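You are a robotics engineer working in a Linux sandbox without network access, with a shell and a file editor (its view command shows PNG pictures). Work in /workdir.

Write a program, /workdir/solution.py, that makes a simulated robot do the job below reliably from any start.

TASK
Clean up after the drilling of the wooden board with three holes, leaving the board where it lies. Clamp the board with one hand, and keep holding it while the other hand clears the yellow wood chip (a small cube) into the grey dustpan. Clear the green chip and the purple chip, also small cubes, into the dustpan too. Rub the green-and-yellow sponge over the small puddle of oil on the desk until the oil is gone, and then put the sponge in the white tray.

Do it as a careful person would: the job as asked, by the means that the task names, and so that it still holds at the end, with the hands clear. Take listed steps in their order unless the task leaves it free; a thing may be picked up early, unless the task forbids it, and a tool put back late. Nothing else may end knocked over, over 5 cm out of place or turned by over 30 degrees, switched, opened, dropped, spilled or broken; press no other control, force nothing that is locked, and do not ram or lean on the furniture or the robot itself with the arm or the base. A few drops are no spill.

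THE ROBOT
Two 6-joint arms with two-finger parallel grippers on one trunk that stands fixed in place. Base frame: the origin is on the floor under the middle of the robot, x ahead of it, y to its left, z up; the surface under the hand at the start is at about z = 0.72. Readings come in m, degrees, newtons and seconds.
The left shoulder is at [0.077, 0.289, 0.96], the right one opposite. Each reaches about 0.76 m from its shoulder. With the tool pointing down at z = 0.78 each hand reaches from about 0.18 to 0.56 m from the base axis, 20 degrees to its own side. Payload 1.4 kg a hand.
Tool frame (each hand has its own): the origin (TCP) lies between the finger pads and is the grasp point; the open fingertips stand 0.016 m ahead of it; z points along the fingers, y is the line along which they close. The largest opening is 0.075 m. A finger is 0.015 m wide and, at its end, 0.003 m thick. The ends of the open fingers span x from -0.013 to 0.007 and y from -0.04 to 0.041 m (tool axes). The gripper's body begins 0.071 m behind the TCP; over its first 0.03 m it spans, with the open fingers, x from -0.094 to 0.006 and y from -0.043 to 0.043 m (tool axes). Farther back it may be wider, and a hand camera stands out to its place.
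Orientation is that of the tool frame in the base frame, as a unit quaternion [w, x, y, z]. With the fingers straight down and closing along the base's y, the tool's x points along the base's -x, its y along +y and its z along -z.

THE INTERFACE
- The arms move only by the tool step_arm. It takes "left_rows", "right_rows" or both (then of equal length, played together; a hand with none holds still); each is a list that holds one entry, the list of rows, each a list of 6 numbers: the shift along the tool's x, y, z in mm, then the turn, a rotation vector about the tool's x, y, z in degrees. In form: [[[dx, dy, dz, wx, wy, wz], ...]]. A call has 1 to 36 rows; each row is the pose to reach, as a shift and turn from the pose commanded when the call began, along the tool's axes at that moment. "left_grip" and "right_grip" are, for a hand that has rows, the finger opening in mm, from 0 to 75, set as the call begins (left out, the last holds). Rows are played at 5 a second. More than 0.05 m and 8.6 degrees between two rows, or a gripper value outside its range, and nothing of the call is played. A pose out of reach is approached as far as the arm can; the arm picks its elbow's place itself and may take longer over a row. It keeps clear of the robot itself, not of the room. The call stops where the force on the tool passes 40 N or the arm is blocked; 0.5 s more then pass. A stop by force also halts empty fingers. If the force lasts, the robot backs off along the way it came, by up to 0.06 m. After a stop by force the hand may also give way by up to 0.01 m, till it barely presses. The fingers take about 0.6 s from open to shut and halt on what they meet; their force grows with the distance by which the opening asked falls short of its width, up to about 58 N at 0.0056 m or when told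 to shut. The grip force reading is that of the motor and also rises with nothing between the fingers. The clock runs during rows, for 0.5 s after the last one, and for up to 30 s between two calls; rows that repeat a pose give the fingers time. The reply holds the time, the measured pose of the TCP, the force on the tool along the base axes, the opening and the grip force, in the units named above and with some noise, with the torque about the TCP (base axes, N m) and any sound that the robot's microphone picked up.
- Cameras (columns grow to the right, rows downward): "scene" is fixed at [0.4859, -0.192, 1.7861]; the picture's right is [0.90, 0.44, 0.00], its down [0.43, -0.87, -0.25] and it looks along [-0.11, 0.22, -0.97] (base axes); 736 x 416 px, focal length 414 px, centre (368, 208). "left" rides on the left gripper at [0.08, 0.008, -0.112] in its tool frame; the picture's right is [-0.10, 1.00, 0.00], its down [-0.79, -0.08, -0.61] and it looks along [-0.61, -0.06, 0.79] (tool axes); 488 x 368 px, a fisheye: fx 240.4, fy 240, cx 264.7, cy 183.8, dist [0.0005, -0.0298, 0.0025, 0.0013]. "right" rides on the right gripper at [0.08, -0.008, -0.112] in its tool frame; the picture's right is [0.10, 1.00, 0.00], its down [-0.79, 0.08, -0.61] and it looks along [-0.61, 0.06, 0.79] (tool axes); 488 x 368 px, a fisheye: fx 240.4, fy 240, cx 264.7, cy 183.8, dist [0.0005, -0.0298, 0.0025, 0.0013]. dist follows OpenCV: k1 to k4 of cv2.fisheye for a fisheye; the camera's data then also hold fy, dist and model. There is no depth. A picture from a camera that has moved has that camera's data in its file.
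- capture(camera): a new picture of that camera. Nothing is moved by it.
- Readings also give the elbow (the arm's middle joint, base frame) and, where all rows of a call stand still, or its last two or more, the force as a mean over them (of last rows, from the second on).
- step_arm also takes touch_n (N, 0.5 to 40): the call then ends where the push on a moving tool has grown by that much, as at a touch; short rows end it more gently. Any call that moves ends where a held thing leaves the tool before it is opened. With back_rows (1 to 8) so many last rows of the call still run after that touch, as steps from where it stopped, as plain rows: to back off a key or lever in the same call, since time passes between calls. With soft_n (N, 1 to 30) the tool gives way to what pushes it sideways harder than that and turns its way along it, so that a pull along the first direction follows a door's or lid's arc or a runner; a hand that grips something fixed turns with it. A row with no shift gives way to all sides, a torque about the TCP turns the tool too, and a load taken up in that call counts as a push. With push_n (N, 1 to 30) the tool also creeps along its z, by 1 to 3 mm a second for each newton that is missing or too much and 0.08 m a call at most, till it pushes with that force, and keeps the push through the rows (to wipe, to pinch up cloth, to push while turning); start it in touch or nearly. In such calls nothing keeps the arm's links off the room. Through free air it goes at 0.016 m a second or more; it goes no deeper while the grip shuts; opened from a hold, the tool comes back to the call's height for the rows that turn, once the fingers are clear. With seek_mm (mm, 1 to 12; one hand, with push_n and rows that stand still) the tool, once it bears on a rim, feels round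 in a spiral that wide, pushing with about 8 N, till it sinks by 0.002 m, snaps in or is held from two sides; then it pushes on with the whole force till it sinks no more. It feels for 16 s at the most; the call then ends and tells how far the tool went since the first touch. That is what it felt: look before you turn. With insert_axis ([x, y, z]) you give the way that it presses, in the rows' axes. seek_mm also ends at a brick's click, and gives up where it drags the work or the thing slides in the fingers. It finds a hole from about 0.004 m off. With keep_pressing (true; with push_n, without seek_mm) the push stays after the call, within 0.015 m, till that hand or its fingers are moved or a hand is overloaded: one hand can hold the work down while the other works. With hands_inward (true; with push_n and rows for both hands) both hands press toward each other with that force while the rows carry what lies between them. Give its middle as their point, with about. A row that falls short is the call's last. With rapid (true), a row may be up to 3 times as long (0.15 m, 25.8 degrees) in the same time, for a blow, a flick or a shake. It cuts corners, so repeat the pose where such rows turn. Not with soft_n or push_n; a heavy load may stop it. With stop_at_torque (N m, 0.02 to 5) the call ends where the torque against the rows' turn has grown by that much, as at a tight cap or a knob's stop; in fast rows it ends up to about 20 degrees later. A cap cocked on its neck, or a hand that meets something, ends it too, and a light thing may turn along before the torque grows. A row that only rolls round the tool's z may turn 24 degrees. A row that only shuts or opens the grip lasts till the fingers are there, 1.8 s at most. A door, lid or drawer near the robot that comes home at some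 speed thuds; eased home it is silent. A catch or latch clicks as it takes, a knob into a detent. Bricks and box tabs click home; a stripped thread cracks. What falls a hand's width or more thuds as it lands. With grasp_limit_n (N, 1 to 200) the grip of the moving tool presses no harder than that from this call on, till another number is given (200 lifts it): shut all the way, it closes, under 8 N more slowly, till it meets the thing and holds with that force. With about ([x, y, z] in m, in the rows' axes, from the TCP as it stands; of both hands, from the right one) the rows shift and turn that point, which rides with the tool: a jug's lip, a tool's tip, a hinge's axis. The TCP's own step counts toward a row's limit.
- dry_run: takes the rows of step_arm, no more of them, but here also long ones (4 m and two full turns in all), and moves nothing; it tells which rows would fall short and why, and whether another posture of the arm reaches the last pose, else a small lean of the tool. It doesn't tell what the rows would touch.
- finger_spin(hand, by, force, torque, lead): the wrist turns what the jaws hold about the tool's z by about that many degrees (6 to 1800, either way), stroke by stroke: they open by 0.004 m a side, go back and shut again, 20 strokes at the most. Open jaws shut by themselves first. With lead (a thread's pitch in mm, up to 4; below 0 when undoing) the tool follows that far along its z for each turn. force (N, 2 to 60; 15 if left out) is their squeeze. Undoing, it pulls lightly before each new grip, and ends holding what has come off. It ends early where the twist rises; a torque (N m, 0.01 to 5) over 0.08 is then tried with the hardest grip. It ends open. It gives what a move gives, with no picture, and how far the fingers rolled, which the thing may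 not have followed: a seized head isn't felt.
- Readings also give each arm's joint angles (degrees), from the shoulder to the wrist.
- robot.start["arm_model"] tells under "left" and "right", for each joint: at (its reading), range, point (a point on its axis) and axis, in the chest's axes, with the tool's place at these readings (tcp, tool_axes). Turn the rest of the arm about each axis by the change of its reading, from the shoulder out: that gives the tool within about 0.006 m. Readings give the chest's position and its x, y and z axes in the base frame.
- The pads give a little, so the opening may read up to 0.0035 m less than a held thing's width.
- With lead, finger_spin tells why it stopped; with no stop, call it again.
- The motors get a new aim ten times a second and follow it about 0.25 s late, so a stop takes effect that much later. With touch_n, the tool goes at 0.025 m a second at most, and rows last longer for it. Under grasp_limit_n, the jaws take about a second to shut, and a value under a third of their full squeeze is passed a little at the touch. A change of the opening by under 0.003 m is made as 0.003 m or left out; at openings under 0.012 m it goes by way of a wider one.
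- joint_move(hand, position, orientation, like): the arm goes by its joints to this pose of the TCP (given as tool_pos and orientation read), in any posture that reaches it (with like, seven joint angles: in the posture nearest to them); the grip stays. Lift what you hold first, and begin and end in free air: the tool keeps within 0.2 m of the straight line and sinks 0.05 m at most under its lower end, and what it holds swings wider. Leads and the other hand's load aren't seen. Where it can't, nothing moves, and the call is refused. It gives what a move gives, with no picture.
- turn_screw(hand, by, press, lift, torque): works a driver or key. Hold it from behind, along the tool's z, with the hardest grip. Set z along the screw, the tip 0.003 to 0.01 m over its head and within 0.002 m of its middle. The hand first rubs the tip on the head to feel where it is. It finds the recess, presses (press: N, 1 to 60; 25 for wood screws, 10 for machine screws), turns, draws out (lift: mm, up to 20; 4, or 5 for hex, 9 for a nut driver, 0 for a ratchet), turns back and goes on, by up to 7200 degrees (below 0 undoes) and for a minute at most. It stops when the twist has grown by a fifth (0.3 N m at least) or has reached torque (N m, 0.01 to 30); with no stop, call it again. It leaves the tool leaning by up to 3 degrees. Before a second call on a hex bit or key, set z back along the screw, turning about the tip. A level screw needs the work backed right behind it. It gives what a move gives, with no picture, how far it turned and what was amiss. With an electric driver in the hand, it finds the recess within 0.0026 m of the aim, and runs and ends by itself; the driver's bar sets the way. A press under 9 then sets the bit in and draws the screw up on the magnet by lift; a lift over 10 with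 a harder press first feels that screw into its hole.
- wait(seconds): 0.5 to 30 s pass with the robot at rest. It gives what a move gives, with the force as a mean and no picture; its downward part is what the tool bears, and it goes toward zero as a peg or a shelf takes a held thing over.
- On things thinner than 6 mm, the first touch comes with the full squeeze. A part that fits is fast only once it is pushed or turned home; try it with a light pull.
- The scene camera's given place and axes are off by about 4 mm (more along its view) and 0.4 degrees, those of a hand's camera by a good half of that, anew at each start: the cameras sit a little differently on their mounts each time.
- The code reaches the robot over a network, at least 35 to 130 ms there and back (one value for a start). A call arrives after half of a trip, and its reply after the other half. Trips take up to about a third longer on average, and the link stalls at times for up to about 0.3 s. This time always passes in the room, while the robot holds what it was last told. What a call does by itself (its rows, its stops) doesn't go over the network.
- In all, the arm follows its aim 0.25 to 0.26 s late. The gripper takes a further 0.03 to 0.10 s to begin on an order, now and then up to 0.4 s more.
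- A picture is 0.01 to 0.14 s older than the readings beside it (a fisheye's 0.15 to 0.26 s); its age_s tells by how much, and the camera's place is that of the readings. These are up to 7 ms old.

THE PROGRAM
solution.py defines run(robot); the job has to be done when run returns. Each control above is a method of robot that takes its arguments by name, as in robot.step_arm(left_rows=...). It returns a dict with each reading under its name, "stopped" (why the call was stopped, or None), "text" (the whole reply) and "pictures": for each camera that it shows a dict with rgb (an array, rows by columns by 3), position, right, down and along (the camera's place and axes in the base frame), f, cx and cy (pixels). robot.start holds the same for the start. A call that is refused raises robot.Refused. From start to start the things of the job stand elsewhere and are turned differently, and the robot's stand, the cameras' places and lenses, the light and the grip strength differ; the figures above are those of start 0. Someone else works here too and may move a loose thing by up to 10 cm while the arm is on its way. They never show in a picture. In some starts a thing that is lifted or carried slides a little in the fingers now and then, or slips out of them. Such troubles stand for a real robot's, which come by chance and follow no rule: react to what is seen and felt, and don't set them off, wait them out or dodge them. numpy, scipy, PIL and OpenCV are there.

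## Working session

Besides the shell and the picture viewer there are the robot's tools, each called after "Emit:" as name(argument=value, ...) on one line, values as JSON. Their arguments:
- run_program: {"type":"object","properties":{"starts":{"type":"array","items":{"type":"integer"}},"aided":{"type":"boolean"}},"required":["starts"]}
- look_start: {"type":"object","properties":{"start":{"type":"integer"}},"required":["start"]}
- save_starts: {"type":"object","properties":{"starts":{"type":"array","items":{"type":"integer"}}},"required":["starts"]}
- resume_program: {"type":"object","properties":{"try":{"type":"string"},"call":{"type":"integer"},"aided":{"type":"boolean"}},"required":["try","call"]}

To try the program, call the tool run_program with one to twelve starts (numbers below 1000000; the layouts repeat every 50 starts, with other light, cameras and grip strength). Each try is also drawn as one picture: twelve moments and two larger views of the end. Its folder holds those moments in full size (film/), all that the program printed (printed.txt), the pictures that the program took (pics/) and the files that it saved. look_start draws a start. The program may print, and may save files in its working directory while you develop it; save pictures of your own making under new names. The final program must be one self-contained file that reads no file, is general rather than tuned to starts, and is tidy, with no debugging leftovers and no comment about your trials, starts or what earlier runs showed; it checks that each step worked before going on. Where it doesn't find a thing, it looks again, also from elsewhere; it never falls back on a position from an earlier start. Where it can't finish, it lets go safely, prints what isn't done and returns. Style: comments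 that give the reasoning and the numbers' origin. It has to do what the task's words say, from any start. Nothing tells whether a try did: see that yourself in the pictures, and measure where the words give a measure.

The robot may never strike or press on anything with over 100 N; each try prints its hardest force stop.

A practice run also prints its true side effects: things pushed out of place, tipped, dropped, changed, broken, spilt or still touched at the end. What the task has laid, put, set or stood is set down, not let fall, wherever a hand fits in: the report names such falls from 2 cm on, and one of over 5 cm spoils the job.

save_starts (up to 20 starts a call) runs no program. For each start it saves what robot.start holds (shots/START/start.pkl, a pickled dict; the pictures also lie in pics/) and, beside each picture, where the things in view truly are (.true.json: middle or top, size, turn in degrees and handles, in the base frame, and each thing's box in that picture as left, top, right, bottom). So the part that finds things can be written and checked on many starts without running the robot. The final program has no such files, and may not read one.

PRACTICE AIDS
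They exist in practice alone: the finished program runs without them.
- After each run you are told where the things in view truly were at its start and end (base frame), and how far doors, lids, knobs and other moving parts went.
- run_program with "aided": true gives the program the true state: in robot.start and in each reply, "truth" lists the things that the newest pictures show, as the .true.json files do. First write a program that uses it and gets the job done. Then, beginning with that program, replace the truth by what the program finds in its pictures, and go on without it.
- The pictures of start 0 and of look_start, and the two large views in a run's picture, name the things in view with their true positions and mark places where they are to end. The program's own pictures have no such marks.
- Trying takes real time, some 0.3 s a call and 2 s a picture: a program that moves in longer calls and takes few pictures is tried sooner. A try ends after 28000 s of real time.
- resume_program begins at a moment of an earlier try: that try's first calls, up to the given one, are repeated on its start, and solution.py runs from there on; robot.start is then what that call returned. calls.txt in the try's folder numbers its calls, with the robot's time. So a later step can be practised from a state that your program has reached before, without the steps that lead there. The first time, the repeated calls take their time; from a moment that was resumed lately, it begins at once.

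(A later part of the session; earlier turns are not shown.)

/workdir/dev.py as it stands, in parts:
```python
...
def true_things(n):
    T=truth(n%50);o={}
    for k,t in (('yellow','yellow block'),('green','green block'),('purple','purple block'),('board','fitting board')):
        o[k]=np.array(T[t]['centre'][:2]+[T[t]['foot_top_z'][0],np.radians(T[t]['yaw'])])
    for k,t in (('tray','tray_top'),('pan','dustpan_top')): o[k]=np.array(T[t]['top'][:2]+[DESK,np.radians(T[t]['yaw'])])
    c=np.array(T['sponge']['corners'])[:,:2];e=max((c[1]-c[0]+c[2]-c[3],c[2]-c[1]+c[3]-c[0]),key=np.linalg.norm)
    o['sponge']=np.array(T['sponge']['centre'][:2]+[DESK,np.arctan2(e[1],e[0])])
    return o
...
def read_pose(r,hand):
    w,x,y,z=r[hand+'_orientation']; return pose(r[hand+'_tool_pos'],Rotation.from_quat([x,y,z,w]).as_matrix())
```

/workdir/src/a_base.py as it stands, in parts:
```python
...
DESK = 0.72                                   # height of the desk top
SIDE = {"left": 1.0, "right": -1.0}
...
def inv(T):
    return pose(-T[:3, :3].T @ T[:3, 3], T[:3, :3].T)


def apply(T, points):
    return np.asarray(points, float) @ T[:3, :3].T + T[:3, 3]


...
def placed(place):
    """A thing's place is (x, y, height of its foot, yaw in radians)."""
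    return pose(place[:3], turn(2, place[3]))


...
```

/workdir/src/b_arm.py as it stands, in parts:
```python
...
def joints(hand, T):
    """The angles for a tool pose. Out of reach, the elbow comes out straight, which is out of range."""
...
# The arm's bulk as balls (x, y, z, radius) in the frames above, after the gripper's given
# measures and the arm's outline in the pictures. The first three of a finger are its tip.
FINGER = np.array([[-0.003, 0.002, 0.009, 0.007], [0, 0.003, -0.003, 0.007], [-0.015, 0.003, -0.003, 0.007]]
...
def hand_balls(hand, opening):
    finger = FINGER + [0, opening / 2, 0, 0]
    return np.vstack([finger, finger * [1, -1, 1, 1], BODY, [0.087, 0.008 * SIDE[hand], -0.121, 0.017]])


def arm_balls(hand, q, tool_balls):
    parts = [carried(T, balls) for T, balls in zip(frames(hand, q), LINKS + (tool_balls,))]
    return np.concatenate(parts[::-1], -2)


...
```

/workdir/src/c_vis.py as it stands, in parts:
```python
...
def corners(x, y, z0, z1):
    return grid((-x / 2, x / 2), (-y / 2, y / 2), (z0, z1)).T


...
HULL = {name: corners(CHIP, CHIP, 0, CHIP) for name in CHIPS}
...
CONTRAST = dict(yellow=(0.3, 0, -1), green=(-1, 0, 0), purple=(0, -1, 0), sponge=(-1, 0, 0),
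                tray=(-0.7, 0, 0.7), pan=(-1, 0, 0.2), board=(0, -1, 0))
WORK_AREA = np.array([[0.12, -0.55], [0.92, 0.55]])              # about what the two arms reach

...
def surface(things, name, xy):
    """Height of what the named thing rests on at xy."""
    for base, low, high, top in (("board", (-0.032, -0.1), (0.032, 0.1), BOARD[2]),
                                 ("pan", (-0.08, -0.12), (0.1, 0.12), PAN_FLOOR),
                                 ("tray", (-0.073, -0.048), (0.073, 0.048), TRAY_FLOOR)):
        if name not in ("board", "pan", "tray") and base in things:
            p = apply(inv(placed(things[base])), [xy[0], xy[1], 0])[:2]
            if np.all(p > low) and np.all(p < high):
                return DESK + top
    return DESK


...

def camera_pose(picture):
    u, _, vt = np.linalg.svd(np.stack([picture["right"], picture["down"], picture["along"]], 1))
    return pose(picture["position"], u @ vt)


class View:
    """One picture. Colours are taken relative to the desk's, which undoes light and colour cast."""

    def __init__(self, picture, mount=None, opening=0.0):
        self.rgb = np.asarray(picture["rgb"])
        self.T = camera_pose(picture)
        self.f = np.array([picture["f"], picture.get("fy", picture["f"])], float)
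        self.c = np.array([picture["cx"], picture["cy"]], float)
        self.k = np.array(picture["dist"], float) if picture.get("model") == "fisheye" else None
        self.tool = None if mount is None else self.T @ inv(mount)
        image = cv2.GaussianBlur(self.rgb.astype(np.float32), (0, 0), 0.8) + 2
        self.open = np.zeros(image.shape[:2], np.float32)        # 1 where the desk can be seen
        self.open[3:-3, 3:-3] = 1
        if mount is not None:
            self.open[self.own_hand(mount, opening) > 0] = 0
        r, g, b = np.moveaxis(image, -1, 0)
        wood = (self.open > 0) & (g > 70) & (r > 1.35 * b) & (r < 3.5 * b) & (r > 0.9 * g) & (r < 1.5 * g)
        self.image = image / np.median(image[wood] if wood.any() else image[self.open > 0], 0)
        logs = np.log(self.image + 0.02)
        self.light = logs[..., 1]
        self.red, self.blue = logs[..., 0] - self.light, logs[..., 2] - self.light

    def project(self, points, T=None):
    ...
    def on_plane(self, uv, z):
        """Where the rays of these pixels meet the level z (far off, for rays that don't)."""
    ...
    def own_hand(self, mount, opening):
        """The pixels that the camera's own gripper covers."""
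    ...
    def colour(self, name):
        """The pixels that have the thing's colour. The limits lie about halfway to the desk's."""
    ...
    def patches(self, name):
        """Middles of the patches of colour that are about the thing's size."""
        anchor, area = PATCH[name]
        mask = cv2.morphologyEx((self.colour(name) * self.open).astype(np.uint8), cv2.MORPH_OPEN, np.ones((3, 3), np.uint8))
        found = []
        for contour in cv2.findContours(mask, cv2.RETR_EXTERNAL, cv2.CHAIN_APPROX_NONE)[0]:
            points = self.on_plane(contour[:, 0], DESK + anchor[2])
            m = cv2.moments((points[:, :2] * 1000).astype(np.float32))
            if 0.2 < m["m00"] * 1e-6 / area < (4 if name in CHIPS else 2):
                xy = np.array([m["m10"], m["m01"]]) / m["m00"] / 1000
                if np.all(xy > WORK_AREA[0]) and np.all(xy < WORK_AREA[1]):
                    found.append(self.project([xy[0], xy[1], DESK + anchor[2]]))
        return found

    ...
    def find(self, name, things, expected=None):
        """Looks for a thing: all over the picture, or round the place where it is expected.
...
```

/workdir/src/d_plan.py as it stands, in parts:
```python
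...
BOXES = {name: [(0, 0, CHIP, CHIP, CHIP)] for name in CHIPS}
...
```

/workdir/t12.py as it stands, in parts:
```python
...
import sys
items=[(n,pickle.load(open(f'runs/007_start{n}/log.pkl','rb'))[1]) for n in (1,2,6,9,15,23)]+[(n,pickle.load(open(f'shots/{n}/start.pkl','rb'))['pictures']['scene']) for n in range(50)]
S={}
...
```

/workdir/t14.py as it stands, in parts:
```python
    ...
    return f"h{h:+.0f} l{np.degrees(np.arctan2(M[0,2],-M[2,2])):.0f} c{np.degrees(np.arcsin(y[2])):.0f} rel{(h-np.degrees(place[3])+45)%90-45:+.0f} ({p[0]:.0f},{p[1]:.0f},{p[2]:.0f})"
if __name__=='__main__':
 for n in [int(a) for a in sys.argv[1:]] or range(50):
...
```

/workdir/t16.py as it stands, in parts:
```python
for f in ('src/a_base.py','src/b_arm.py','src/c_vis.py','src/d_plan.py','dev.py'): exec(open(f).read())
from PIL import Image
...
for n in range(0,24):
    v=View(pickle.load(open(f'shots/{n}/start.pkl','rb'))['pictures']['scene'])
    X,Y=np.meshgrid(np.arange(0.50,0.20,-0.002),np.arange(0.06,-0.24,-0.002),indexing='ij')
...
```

View /workdir/v/pud.png

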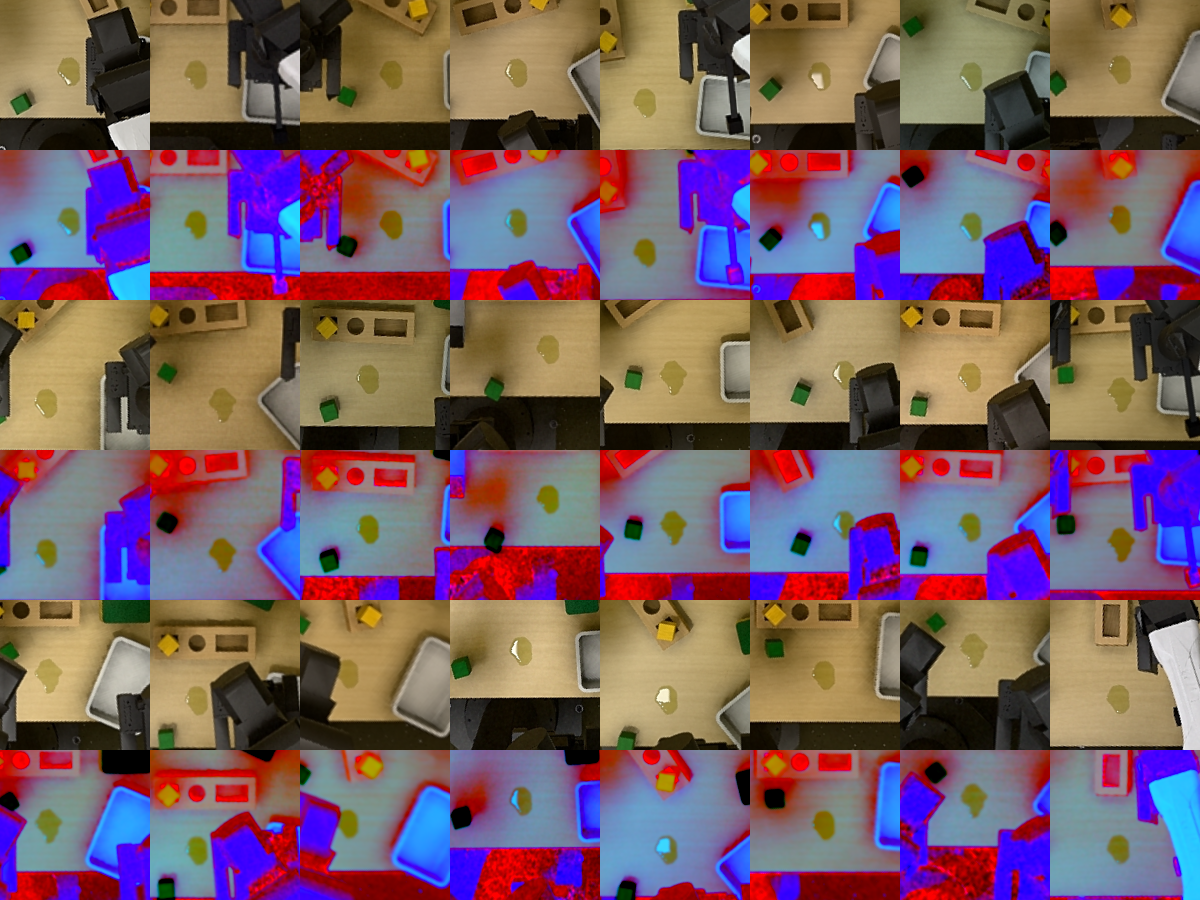

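```bash
cd /workdir && python3 - <<'EOF'
s=open('src/c_vis.py').read()
s=s.replace('''    def __init__(self, picture, mount=None, opening=0.0):''','''    def __init__(self, picture, arms=(), mount=None, opening=0.0):''')
s=s.replace('''        if mount is not None:
            self.open[self.own_hand(mount, opening) > 0] = 0
''','''        for *middle, radius in arms:
            ahead = apply(inv(self.T), middle)[2]
            if ahead > 2 * radius:
                cv2.circle(self.open, self.project(middle).round().astype(int), int(self.f[0] * (radius + 0.006) / ahead), 0, -1)
        if mount is not None:
            self.open[self.own_hand(mount, opening) > 0] = 0
''')
s=s.replace("WORK_AREA = np.array([[0.12, -0.55], [0.92, 0.55]])","WORK_AREA = np.array([[0.12, -0.5], [0.92, 0.5]])")
s+='''
    def bare(self, things):
        """The pixels that neither an arm nor a known thing covers."""
        mask = np.zeros(self.open.shape, np.uint8)
        for name, place in things.items():
            for V in [HULL[name]] + [corners(sx, sy, 0, top) + [x, y, 0] for x, y, sx, sy, top in BOXES[name]]:
                V = apply(placed(place), V + 0.007 * np.sign(V - V.mean(0)))
                cv2.fillConvexPoly(mask, cv2.convexHull(self.project(V).round().astype(np.int32)), 1)
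        return (self.open > 0) & (mask == 0)

    def wood(self):
        return (np.abs(self.red - 0.08) < 0.25) & (np.abs(self.blue + 0.2) < 0.45) & (self.light > -1)

    def blobs(self, mask, least):
        """The outlines on the desk of those patches that are at least so many pixels thick."""
        mask = cv2.morphologyEx(mask.astype(np.uint8), cv2.MORPH_OPEN, np.ones((least, least), np.uint8))
        contours = cv2.findContours(mask, cv2.RETR_EXTERNAL, cv2.CHAIN_APPROX_NONE)[0]
        return [self.on_plane(contour[:, 0], DESK)[:, :2].astype(np.float32) for contour in contours]

    def clutter(self, things):
        """Boxes round whatever else lies on the desk. Heights can't be seen from above, so a thing
        is taken to be up to 0.06 m high and as high as it is wide."""
        boxes = []
        for points in self.blobs(self.bare(things) & ~self.wood() & (self.light < 0.2) | self.bare(things) & (self.blue > 0.45), 4):
            (x, y), size, yaw = cv2.minAreaRect(points)
            if max(size) < 0.5 and np.all(points.max(0) > WORK_AREA[0]) and np.all(points.min(0) < WORK_AREA[1]):
                boxes.append((x, y, np.radians(yaw), size[0] / 2, size[1] / 2, DESK + min(*size, 0.06)))
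        return boxes

    def oil(self, things):
        """The outlines of the patches of oil, the largest first. Oil takes a third of the blue out
        of the wood's colour; shade takes less and also reddens it. A glare counts where oil is beside it."""
        desk = self.bare(things) & self.wood()
        tint = self.blue + 1.2 * self.red
        size = 0.05 * self.f[0] / (self.T[2, 3] - DESK)

        def local(values):                    # less the mean of the wood round about
            return values - cv2.GaussianBlur(values * desk, (0, 0), size) / (cv2.GaussianBlur(desk * np.float32(1), (0, 0), size) + 1e-6)

        oily = desk & (local(tint) < -0.15) & (np.abs(local(self.light)) < 0.3)
        near = cv2.distanceTransform(1 - oily.astype(np.uint8), cv2.DIST_L2, 3) < 0.35 * size
        glare = self.bare(things) & near & (local(self.light) > 0.15)
        found = [p for p in self.blobs(oily | glare, 3) if np.all(p > WORK_AREA[0]) and np.all(p < WORK_AREA[1])]
        return sorted(found, key=cv2.contourArea, reverse=True)
'''
open('src/c_vis.py','w').write(s)
EOF
cat > t17.py <<'EOF'
for f in ('src/a_base.py','src/b_arm.py','src/c_vis.py','src/d_plan.py','dev.py'): exec(open(f).read())
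from PIL import Image
items=[(n,*pickle.load(open(f'runs/007_start{n}/log.pkl','rb'))) for n in (1,2,6,9,15,23)]
for n in range(50):
    s=pickle.load(open(f'shots/{n}/start.pkl','rb'));items.append((n,s,s['pictures']['scene']))
def armballs(r): return np.vstack([arm_balls(h,joints(h,read_pose(r,h)),hand_balls(h,0.075)) for h in SIDE])
if __name__=='__main__':
  tiles=[]
  for k,(n,r,pic) in enumerate(items):
    v=View(pic,armballs(r));th=true_things(n)
    for nm in th:
        f=v.find(nm,th,th[nm])
        if f and np.linalg.norm(f[0][:2]-th[nm][:2])<0.03: th[nm]=f[0]
    oil=v.oil(th);cl=v.clutter(th)
    print(n,[(round(cv2.contourArea(p)*1e6),p.mean(0).round(2).tolist()) for p in oil[:4]],len(cl))
    im=v.rgb.copy();im[~v.bare(th)]//=2
    for p in oil: cv2.polylines(im,[v.project(np.c_[p,0*p[:,0]+DESK]).round().astype(np.int32)],True,(255,0,0))
    for x,y,a,hx,hy,top in cl:
        P=apply(placed([x,y,DESK,a]),np.array([[1,1,0],[1,-1,0],[-1,-1,0],[-1,1,0]])*[hx,hy,0]);cv2.polylines(im,[v.project(P).round().astype(np.int32)],True,(0,0,255))
    tiles.append(im[:,150:650])
  Image.fromarray(np.vstack([np.hstack(tiles[i:i+3]) for i in (0,3,9)])).save('v/pud.png')
EOF
python3 t17.py
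```

```text
1 [(1467, [0.3499999940395355, -0.029999999329447746])] 2
2 [(1646, [0.3499999940395355, -0.11999999731779099]), (143, [0.6499999761581421, 0.4099999964237213]), (111, [0.4699999988079071, 0.47999998927116394]), (109, [0.5400000214576721, -0.38999998569488525])] 9
6 [(1337, [0.3499999940395355, -0.07999999821186066]), (348, [0.5199999809265137, 0.46000000834465027]), (20, [0.5600000023841858, 0.4699999988079071])] 2
9 [(1853, [0.28999999165534973, -0.07999999821186066]), (445, [0.46000000834465027, 0.44999998807907104]), (269, [0.5199999809265137, 0.46000000834465027]), (187, [0.7099999785423279, 0.47999998927116394])] 7
15 [(1880, [0.3100000023841858, -0.07999999821186066]), (163, [0.5, 0.44999998807907104]), (120, [0.4699999988079071, 0.44999998807907104]), (22, [0.550000011920929, 0.44999998807907104])] 7
23 [(1544, [0.30000001192092896, -0.07999999821186066])] 2
0 [(1221, [0.36000001430511475, -0.07999999821186066]), (912, [0.5699999928474426, -0.3400000035762787]), (408, [0.5099999904632568, -0.3499999940395355]), (84, [0.49000000953674316, -0.25999999046325684])] 5
1 [(1455, [0.3499999940395355, -0.029999999329447746]), (283, [0.5600000023841858, 0.14000000059604645])] 2
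2 [(1381, [0.3499999940395355, -0.11999999731779099]), (168, [0.6499999761581421, 0.4099999964237213]), (70, [0.4000000059604645, -0.05000000074505806]), (55, [0.5899999737739563, 0.41999998688697815])] 4
3 [(1290, [0.36000001430511475, -0.07999999821186066]), (909, [0.550000011920929, -0.3199999928474426]), (894, [0.5, -0.23999999463558197]), (86, [0.5199999809265137, 0.03999999910593033])] 3
4 [(1482, [0.30000001192092896, -0.029999999329447746])] 2
5 [(2379, [0.41999998688697815, -0.0]), (1229, [0.3499999940395355, -0.07999999821186066]), (765, [0.49000000953674316, -0.3400000035762787])] 3
6 [(1314, [0.3499999940395355, -0.07999999821186066]), (585, [0.49000000953674316, 0.029999999329447746]), (312, [0.550000011920929, -0.33000001311302185]), (193, [0.49000000953674316, 0.07000000029802322])] 7
7 [(1432, [0.36000001430511475, -0.07999999821186066]), (66, [0.41999998688697815, -0.009999999776482582]), (61, [0.46000000834465027, -0.27000001072883606]), (52, [0.4300000071525574, -0.0])] 1
8 [(1309, [0.30000001192092896, -0.029999999329447746]), (667, [0.4699999988079071, -0.2800000011920929]), (43, [0.5, 0.03999999910593033])] 6
9 [(1835, [0.28999999165534973, -0.07999999821186066]), (102, [0.7099999785423279, 0.4699999988079071]), (61, [0.4000000059604645, 0.009999999776482582]), (33, [0.6499999761581421, 0.4399999976158142])] 6
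10 [(1574, [0.3400000035762787, -0.07999999821186066]), (151, [0.5600000023841858, -0.28999999165534973]), (118, [0.5400000214576721, -0.3199999928474426]), (112, [0.49000000953674316, 0.05000000074505806])] 5
11 [(1513, [0.4000000059604645, -0.14000000059604645]), (1492, [0.41999998688697815, -0.029999999329447746]), (184, [0.4000000059604645, 0.009999999776482582]), (113, [0.5099999904632568, -0.3499999940395355])] 1
12 [(1830, [0.3499999940395355, -0.09000000357627869]), (209, [0.5899999737739563, -0.36000001430511475]), (156, [0.4300000071525574, 0.05000000074505806]), (81, [0.5, -0.36000001430511475])] 2
13 [(1026, [0.47999998927116394, 0.05999999865889549]), (971, [0.3499999940395355, -0.12999999523162842]), (491, [0.5299999713897705, -0.36000001430511475]), (404, [0.5199999809265137, -0.33000001311302185])] 6
14 [(1451, [0.3499999940395355, -0.07999999821186066]), (812, [0.4699999988079071, 0.09000000357627869]), (26, [0.5, 0.07999999821186066])] 5
15 [(1859, [0.3100000023841858, -0.07999999821186066]), (204, [0.5400000214576721, -0.30000001192092896]), (142, [0.5799999833106995, -0.2800000011920929]), (98, [0.7400000095367432, 0.4699999988079071])] 6
16 [(1567, [0.3499999940395355, -0.03999999910593033]), (22, [0.47999998927116394, -0.25999999046325684])] 4
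17 [(1466, [0.30000001192092896, -0.03999999910593033]), (765, [0.5299999713897705, -0.20999999344348907]), (208, [0.4699999988079071, -0.1599999964237213]), (205, [0.49000000953674316, -0.20000000298023224])] 6
18 [(601, [0.5099999904632568, 0.12999999523162842]), (275, [0.17000000178813934, -0.4699999988079071]), (206, [0.3700000047683716, -0.05000000074505806]), (114, [0.5299999713897705, -0.25])] 2
19 [(1214, [0.4000000059604645, -0.07999999821186066]), (393, [0.41999998688697815, 0.009999999776482582]), (331, [0.4699999988079071, -0.2800000011920929]), (42, [0.4699999988079071, -0.33000001311302185])] 6
20 [(1794, [0.49000000953674316, 0.05999999865889549]), (1329, [0.30000001192092896, -0.07000000029802322]), (669, [0.5, -0.30000001192092896]), (119, [0.6000000238418579, 0.46000000834465027])] 5
21 [(1577, [0.3499999940395355, -0.09000000357627869]), (46, [0.38999998569488525, 0.03999999910593033])] 3
22 [(1642, [0.4000000059604645, -0.09000000357627869]), (146, [0.4699999988079071, -0.33000001311302185]), (107, [0.4699999988079071, 0.019999999552965164]), (95, [0.4699999988079071, -0.23000000417232513])] 1
23 [(1544, [0.30000001192092896, -0.07999999821186066]), (248, [0.5199999809265137, -0.3199999928474426]), (66, [0.5, -0.30000001192092896]), (23, [0.5199999809265137, -0.36000001430511475])] 2
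24 [(1370, [0.3499999940395355, -0.09000000357627869]), (371, [0.5600000023841858, -0.33000001311302185]), (310, [0.4399999976158142, -0.019999999552965164]), (210, [0.5600000023841858, -0.2800000011920929])] 6
25 [(1357, [0.38999998569488525, -0.11999999731779099]), (393, [0.49000000953674316, -0.3499999940395355]), (290, [0.46000000834465027, -0.3700000047683716]), (126, [0.3499999940395355, -0.11999999731779099])] 5
26 [(1714, [0.3400000035762787, -0.07999999821186066]), (154, [0.5600000023841858, -0.28999999165534973]), (27, [0.3799999952316284, 0.009999999776482582])] 2
27 [(1400, [0.4000000059604645, -0.029999999329447746]), (1386, [0.5099999904632568, 0.10000000149011612]), (296, [0.5, -0.30000001192092896]), (35, [0.7900000214576721, 0.009999999776482582])] 5
28 [(1745, [0.3499999940395355, -0.07999999821186066]), (502, [0.550000011920929, -0.30000001192092896]), (109, [0.4099999964237213, -0.029999999329447746]), (48, [0.5899999737739563, -0.28999999165534973])] 6
29 [(1543, [0.3499999940395355, -0.029999999329447746]), (589, [0.5299999713897705, 0.07999999821186066]), (242, [0.44999998807907104, -0.25]), (146, [0.44999998807907104, -0.2800000011920929])] 2
30 [(1003, [0.46000000834465027, 0.019999999552965164]), (555, [0.4000000059604645, -0.07000000029802322]), (84, [0.550000011920929, -0.3199999928474426]), (19, [0.550000011920929, -0.3499999940395355])] 4
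31 [(1274, [0.4000000059604645, -0.09000000357627869]), (367, [0.46000000834465027, -0.3499999940395355]), (276, [0.41999998688697815, -0.019999999552965164])] 2
32 [(1291, [0.3400000035762787, -0.07999999821186066]), (156, [0.4099999964237213, -0.009999999776482582])] 1
33 [(475, [0.4000000059604645, -0.029999999329447746]), (375, [0.4699999988079071, -0.25]), (113, [0.550000011920929, -0.27000001072883606]), (87, [0.5299999713897705, -0.2199999988079071])] 2
34 [(1433, [0.4099999964237213, -0.09000000357627869]), (735, [0.5299999713897705, 0.10000000149011612]), (207, [0.5, -0.3199999928474426])] 3
35 [(1274, [0.30000001192092896, -0.12999999523162842]), (1069, [0.5299999713897705, -0.36000001430511475]), (557, [0.44999998807907104, 0.029999999329447746]), (90, [0.49000000953674316, -0.3400000035762787])] 5
36 [(548, [0.3499999940395355, -0.07999999821186066]), (184, [0.44999998807907104, -0.25]), (92, [0.4699999988079071, -0.27000001072883606]), (83, [0.7300000190734863, -0.03999999910593033])] 3
37 [(1550, [0.36000001430511475, -0.09000000357627869])] 2
38 [(1599, [0.36000001430511475, -0.09000000357627869]), (181, [0.7699999809265137, 0.4699999988079071]), (109, [0.5400000214576721, -0.25999999046325684]), (31, [0.5699999928474426, -0.25999999046325684])] 4
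39 [(1293, [0.36000001430511475, -0.07999999821186066]), (761, [0.5600000023841858, -0.33000001311302185]), (710, [0.4399999976158142, -0.019999999552965164]), (25, [0.33000001311302185, -0.07999999821186066])] 5
40 [(1814, [0.3400000035762787, -0.029999999329447746]), (89, [0.5099999904632568, 0.03999999910593033])] 3
41 [(1555, [0.49000000953674316, 0.10000000149011612]), (875, [0.30000001192092896, -0.029999999329447746]), (352, [0.5600000023841858, -0.25]), (285, [0.5299999713897705, -0.2800000011920929])] 3
42 [(1175, [0.41999998688697815, -0.019999999552965164]), (1167, [0.3499999940395355, -0.09000000357627869]), (361, [0.5400000214576721, -0.30000001192092896]), (37, [0.49000000953674316, -0.2800000011920929])] 5
43 [(1317, [0.38999998569488525, -0.07000000029802322]), (553, [0.41999998688697815, 0.029999999329447746]), (283, [0.44999998807907104, -0.25]), (216, [0.47999998927116394, -0.3100000023841858])] 6
44 [(1814, [0.3499999940395355, -0.029999999329447746]), (318, [0.49000000953674316, -0.1599999964237213]), (188, [0.5600000023841858, -0.25]), (140, [0.5299999713897705, -0.27000001072883606])] 2
45 [(1187, [0.5199999809265137, -0.2800000011920929]), (173, [0.5299999713897705, -0.36000001430511475]), (104, [0.5099999904632568, 0.03999999910593033]), (66, [0.5400000214576721, -0.3199999928474426])] 7
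46 [(1651, [0.30000001192092896, -0.12999999523162842]), (83, [0.5799999833106995, -0.009999999776482582]), (41, [0.5899999737739563, -0.009999999776482582]), (40, [0.5199999809265137, -0.36000001430511475])] 3
47 [(1048, [0.47999998927116394, 0.009999999776482582]), (972, [0.28999999165534973, -0.07000000029802322]), (747, [0.5099999904632568, -0.28999999165534973]), (266, [0.47999998927116394, -0.3199999928474426])] 5
48 [(1555, [0.3499999940395355, -0.09000000357627869]), (1388, [0.5099999904632568, -0.27000001072883606]), (889, [0.47999998927116394, 0.05000000074505806]), (174, [0.5699999928474426, -0.36000001430511475])] 4
49 [(890, [0.5, -0.3499999940395355]), (312, [0.6100000143051147, -0.4000000059604645]), (250, [0.47999998927116394, -0.4000000059604645]), (21, [0.49000000953674316, -0.33000001311302185])] 4
```

View /workdir/v/pud.png

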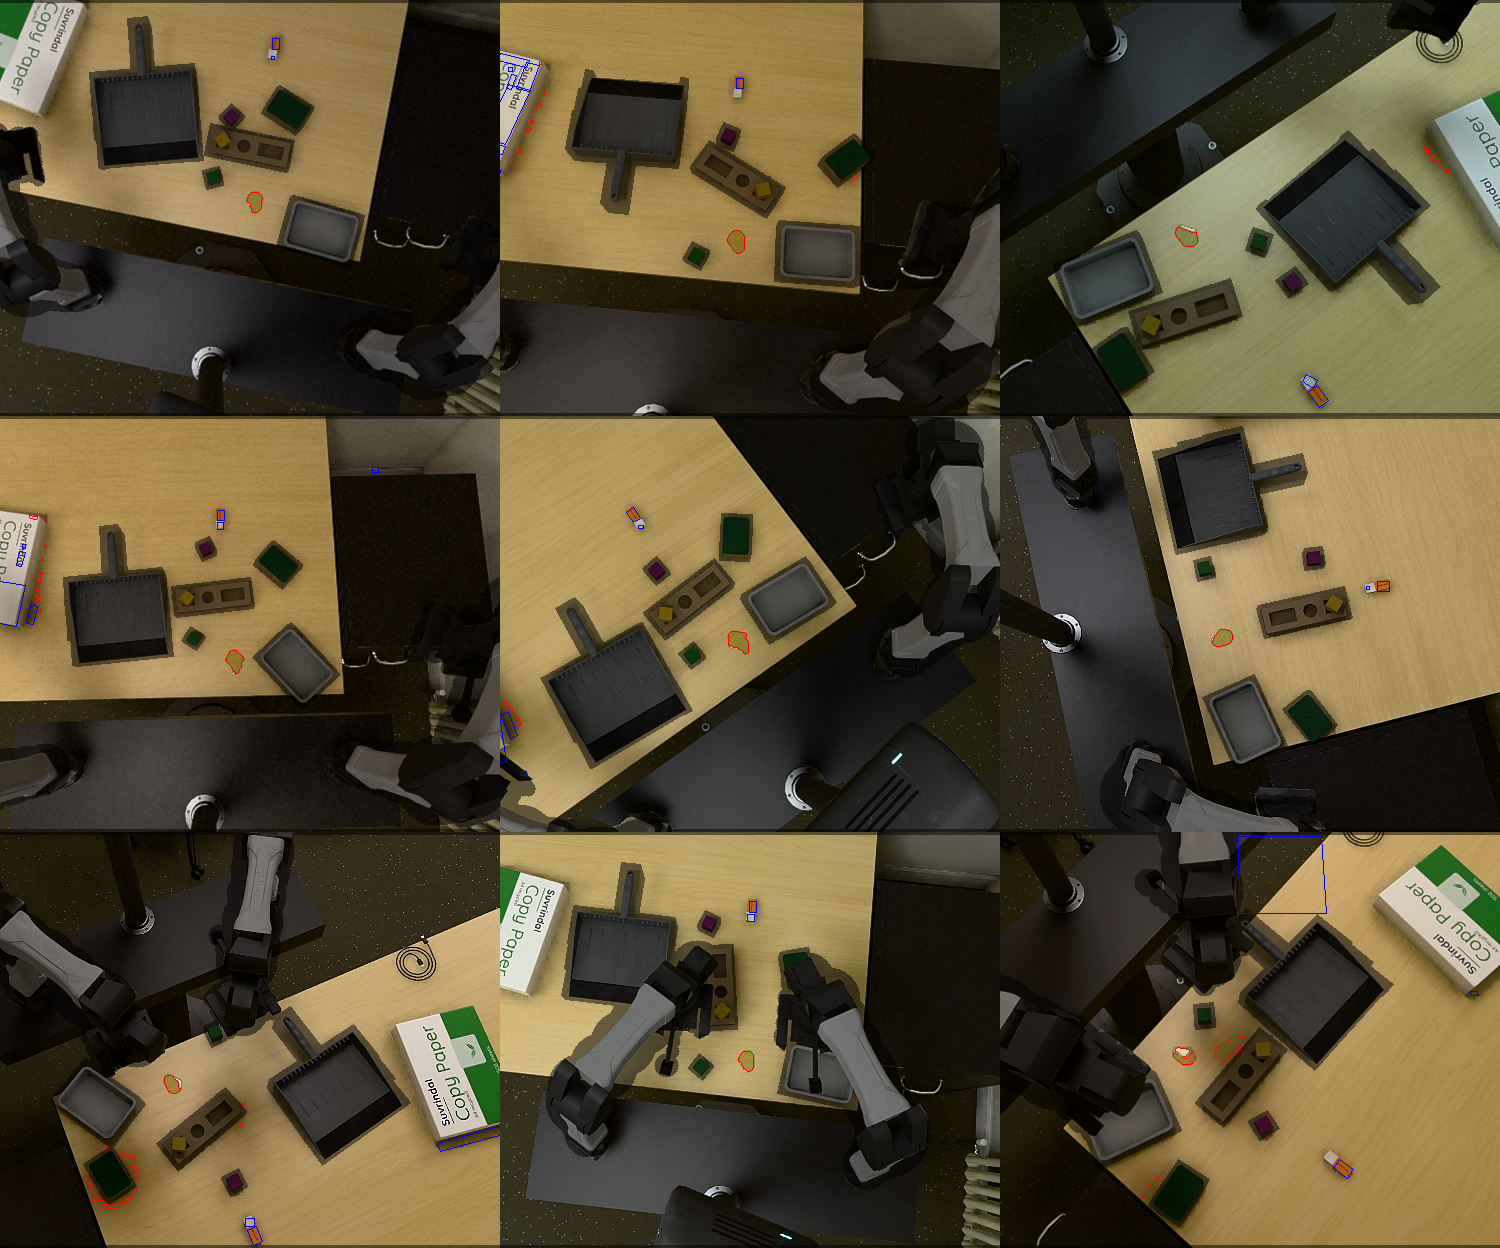

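```bash
cd /workdir && python3 - <<'EOF'
s=open('src/c_vis.py').read()
a=s.index("    def blobs(self")
s=s[:a]+'''    def on_desk(self, contour):
        return self.on_plane(contour[:, 0], DESK)[:, :2].astype(np.float32)

    def oil(self, things):
        """The outlines of the patches of oil, the largest first. Oil takes a third of the blue out
        of the wood's colour, with a sharp rim. Shade also reddens the wood, and the light that
        yellow things throw on it fades softly. A glare counts where oil is beside it."""
        bare = self.bare(things)
        desk = (bare & self.wood()).astype(np.float32)
        tint = self.blue + 1.2 * self.red
        size = 0.05 * self.f[0] / (self.T[2, 3] - DESK)

        def local(values):                    # less the mean of the wood round about
            return values - cv2.GaussianBlur(values * desk, (0, 0), size) / (cv2.GaussianBlur(desk, (0, 0), size) + 1e-6)

        oily = (desk > 0) & (local(tint) < -0.15) & (np.abs(local(self.light)) < 0.3)
        near = cv2.distanceTransform(1 - oily.astype(np.uint8), cv2.DIST_L2, 3) < 0.35 * size
        rim = cv2.morphologyEx(tint, cv2.MORPH_GRADIENT, np.ones((5, 5)))
        found = []
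        for contour in contours(oily | bare & near & (local(self.light) > 0.15), 3):
            u, v = contour[:, 0].T
            points = self.on_desk(contour)
            self.debug.append((round(cv2.contourArea(points)*1e6),np.percentile(rim[v, u],25).round(2),cv2.erode(desk,np.ones((5,5)))[v,u].mean().round(2)))
            if np.percentile(rim[v, u], 25) > 0.15 and within(points, WORK_AREA):
                found.append(points)
        return sorted(found, key=cv2.contourArea, reverse=True)

    def clutter(self, things):
        """Boxes round whatever else lies on the desk; the floor beside it is much darker. Heights
        can't be seen from above, so a thing is taken to be as high as it is wide, up to 0.06 m."""
        boxes = []
        oil = self.oil(things)
        for contour in contours(self.bare(things) & ~self.wood() & (self.light > -1) | self.bare(things) & self.colour("green"), 4):
            points = self.on_desk(contour)
            (x, y), size, yaw = cv2.minAreaRect(points)
            if any(within(p, WORK_AREA) for p in points) and all(cv2.pointPolygonTest(p, (x, y), True) < -0.01 for p in oil):
                boxes.append((x, y, np.radians(yaw), size[0] / 2, size[1] / 2, DESK + min(*size, 0.06)))
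        return boxes
'''
s=s.replace('''def camera_pose(picture):''','''def contours(mask, least):
    """The outlines of those patches that are at least so many pixels thick."""
    mask = cv2.morphologyEx(mask.astype(np.uint8), cv2.MORPH_OPEN, np.ones((least, least), np.uint8))
    return cv2.findContours(mask, cv2.RETR_EXTERNAL, cv2.CHAIN_APPROX_NONE)[0]


def within(points, bounds):
    return np.all(points > bounds[0]) and np.all(points < bounds[1])


def camera_pose(picture):''')
s=s.replace('''        mask = cv2.morphologyEx((self.colour(name) * self.open).astype(np.uint8), cv2.MORPH_OPEN, np.ones((3, 3), np.uint8))
        found = []
        for contour in cv2.findContours(mask, cv2.RETR_EXTERNAL, cv2.CHAIN_APPROX_NONE)[0]:''','''        found = []
        for contour in contours(self.colour(name) * self.open, 3):''')
s=s.replace("if np.all(xy > WORK_AREA[0]) and np.all(xy < WORK_AREA[1]):","if within(xy, WORK_AREA):")
s=s.replace('''            if np.all(p > low) and np.all(p < high):''','''            if within(p, (low, high)):''')
s=s.replace("(np.abs(self.blue + 0.2) < 0.45)","(np.abs(self.blue + 0.22) < 0.42)")
open('src/c_vis.py','w').write(s)
t=open('t17.py').read()
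t=t.replace("    oil=v.oil(th);cl=v.clutter(th)\n    print(n,[(round(cv2.contourArea(p)*1e6),p.mean(0).round(2).tolist()) for p in oil[:4]],len(cl))","    v.debug=[];oil=v.oil(th);D=sorted(v.debug,reverse=True)[:3];cl=v.clutter(th)\n    print(n,[round(cv2.contourArea(p)*1e6) for p in oil[:3]],' '.join(f'{a}/{b:.2f}/{c:.2f}' for a,b,c in D if a>300),len(cl))")
t=t.replace("for i in (0,3,9)","for i in (0,3)")
open('t17.py','w').write(t)
EOF
python3 t17.py
cat > t18.py <<'EOF'
exec(open('t17.py').read().split("if __name__")[0])
V=[]
for n,r,pic in items:
    v=View(pic,armballs(r));th=true_things(n);off=[]
    for nm in ('board','pan','purple','green','sponge'):
        f=v.find(nm,th,th[nm])
        if f and np.linalg.norm(f[0][:2]-th[nm][:2])<0.03: off.append(f[0][:2]-th[nm][:2])
    uv=v.project(th['yellow'][:3])
    if cv2.erode(v.open,np.ones((21,21)))[int(uv[1]),int(uv[0])]>0: V.append((n,v,th,np.median(off,0)))
print(len(V))
for mix in ((0.3,0,-1),(0,0.6,-1),(0,0.8,-1),(0,1,-1),(0.5,0.5,-1),(0.8,0,-1)):
    CONTRAST['yellow']=mix;E=[]
    for n,v,th,off in V:
        f=v.find('yellow',th)
        if f is None: E.append([99,99,0,0]);continue
        d=f[0]-th['yellow'];E.append([np.linalg.norm(d[:2]-off)*1000,abs((np.degrees(d[3])+45)%90-45),*v.debug])
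    print(mix,np.median(E,0),np.max(E,0),np.min(E,0))
EOF
python3 t18.py
```

```text
1 [1467] 1467/0.36/1.00 812/0.05/0.12 652/0.06/0.12 5
2 [1646, 109, 56] 1646/0.49/1.00 1214/0.18/0.40 739/0.06/0.82 5
6 [1337] 1337/0.32/0.74 348/0.15/1.00 5
9 [1853, 422, 165] 2034/0.08/0.00 1853/0.42/1.00 928/0.12/0.00 7
15 [1880, 114] 2659/0.31/0.04 2621/0.32/0.00 2607/0.29/0.04 3
23 [1544] 1544/0.33/1.00 5
0 [1221, 330, 84] 1221/0.34/0.76 996/0.33/0.18 858/0.13/0.46 7
1 [1455, 283] 1455/0.37/1.00 814/0.08/0.44 683/0.08/0.57 4
2 [1254] 1257/0.18/0.41 1254/0.36/0.54 596/0.16/0.70 5
3 [1290, 820, 65] 1290/0.35/0.86 937/0.13/0.58 849/0.30/0.83 5
4 [1482] 1584/0.10/0.30 1482/0.34/1.00 1335/0.09/0.32 4
5 [1140] 2389/0.11/0.68 1147/0.28/0.31 1140/0.36/0.38 8
6 [1314, 323, 193] 1314/0.33/0.67 1149/0.14/0.51 910/0.15/0.70 4
7 [1432, 75] 1432/0.41/1.00 1050/0.39/0.61 956/0.34/0.36 4
8 [1309] 1309/0.34/1.00 915/0.21/0.02 667/0.13/0.51 6
9 [1835] 2165/0.20/0.10 1835/0.43/1.00 1542/0.29/0.18 5
10 [1574, 140, 112] 3854/0.32/0.31 3124/0.49/0.45 2988/0.44/0.37 7
11 [1513, 18] 3382/0.36/0.52 3346/0.34/0.54 3103/0.31/0.59 3
12 [1830, 81] 2097/0.10/0.32 2028/0.25/0.23 2010/0.16/0.42 5
13 [971] 1026/0.14/0.71 971/0.23/0.27 839/0.35/0.80 7
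14 [1451, 26] 2701/0.32/0.13 2697/0.38/0.20 2323/0.42/0.21 9
15 [1859] 3282/0.32/0.06 3125/0.29/0.11 2839/0.27/0.15 4
16 [1567] 1839/0.14/0.62 1567/0.26/1.00 1387/0.31/0.21 3
17 [1466, 25] 2280/0.35/0.72 2055/0.20/0.74 2009/0.36/0.60 5
18 [327, 206, 159] 1827/0.24/0.12 1139/0.27/0.00 731/0.21/0.00 3
19 [1214, 19, 13] 1214/0.31/0.52 393/0.11/1.00 326/0.13/0.40 4
20 [1329] 1795/0.11/0.71 1329/0.29/0.56 816/0.29/0.67 10
21 [1577] 2254/0.32/0.16 1577/0.47/1.00 1217/0.18/0.00 6
22 [1642, 146, 84] 1642/0.31/1.00 3
23 [1544, 66] 1544/0.33/1.00 5
24 [1363, 24] 1610/0.30/0.25 1432/0.29/0.41 1363/0.40/0.78 4
25 [1357, 303] 1357/0.32/0.85 926/0.27/0.00 915/0.26/0.09 9
26 [1714] 1714/0.32/1.00 319/0.19/0.28 5
27 [1400] 1400/0.29/0.85 1391/0.11/1.00 322/0.13/0.54 5
28 [1745, 48] 2033/0.15/0.47 1745/0.39/1.00 1673/0.27/0.41 5
29 [1543, 67, 16] 3578/0.37/0.67 3139/0.42/0.56 3099/0.24/0.76 5
30 [84, 19] 1032/0.08/0.80 995/0.32/0.62 824/0.35/0.64 13
31 [1241, 179] 1241/0.46/0.62 375/0.25/0.39 4
32 [1291, 156] 2665/0.34/0.27 2584/0.32/0.09 2395/0.32/0.26 4
33 [334, 59, 37] 1637/0.21/0.45 1532/0.34/0.19 1268/0.33/0.18 3
34 [1433] 3264/0.32/0.58 3170/0.28/0.69 3150/0.30/0.62 3
35 [1274, 90] 1274/0.36/0.69 1087/0.11/0.62 566/0.13/0.81 6
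36 [548, 13] 548/0.26/0.61 10
37 [1550] 1550/0.37/1.00 303/0.20/0.41 5
38 [1599, 31, 31] 4762/0.34/0.00 4525/0.27/0.06 4069/0.23/0.09 5
39 [1342] 1342/0.40/0.60 1212/0.34/0.14 980/0.29/0.29 7
40 [1814] 1814/0.34/1.00 1455/0.21/0.48 1429/0.12/0.09 2
41 [875, 285] 1730/0.25/0.64 1524/0.14/0.59 1473/0.28/0.49 4
42 [1167, 31, 29] 1175/0.09/0.80 1167/0.37/0.78 916/0.32/0.43 3
43 [1331, 21] 1331/0.37/0.64 1294/0.31/0.18 940/0.33/0.17 7
44 [1814, 41] 1814/0.31/1.00 683/0.32/0.88 672/0.30/0.86 1
45 [] 1609/0.25/0.64 1439/0.27/0.83 1232/0.24/0.84 7
46 [1651] 3314/0.31/0.01 3211/0.31/0.02 2963/0.31/0.02 4
47 [972, 34] 2059/0.26/0.53 1797/0.19/0.50 1573/0.27/0.36 9
48 [1555, 168, 27] 3190/0.39/0.47 2811/0.40/0.42 2536/0.43/0.43 4
49 [158, 20] 850/0.14/0.55 312/0.15/0.50 7
48
(0.3, 0, -1) [3.642 2.382 0.941 0.749] [ 6.297 27.471  0.969  0.944] [0.425 0.027 0.878 0.5  ]
(0, 0.6, -1) [1.803 2.958 0.941 0.894] [ 4.733 26.023  0.969  1.   ] [0.229 0.064 0.878 0.643]
(0, 0.8, -1) [1.063 1.849 0.941 1.   ] [ 2.718 20.839  0.969  1.   ] [0.267 0.088 0.878 0.889]
(0, 1, -1) [0.94  1.298 0.941 1.   ] [2.129 8.749 0.969 1.   ] [0.307 0.018 0.878 0.833]
(0.5, 0.5, -1) [1.066 1.311 0.941 1.   ] [ 2.387 10.116  0.969  1.   ] [0.234 0.017 0.878 0.833]
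(0.8, 0, -1) [0.981 2.307 0.941 1.   ] [ 3.092 25.46   0.969  1.   ] [0.209 0.02  0.878 0.778]
```

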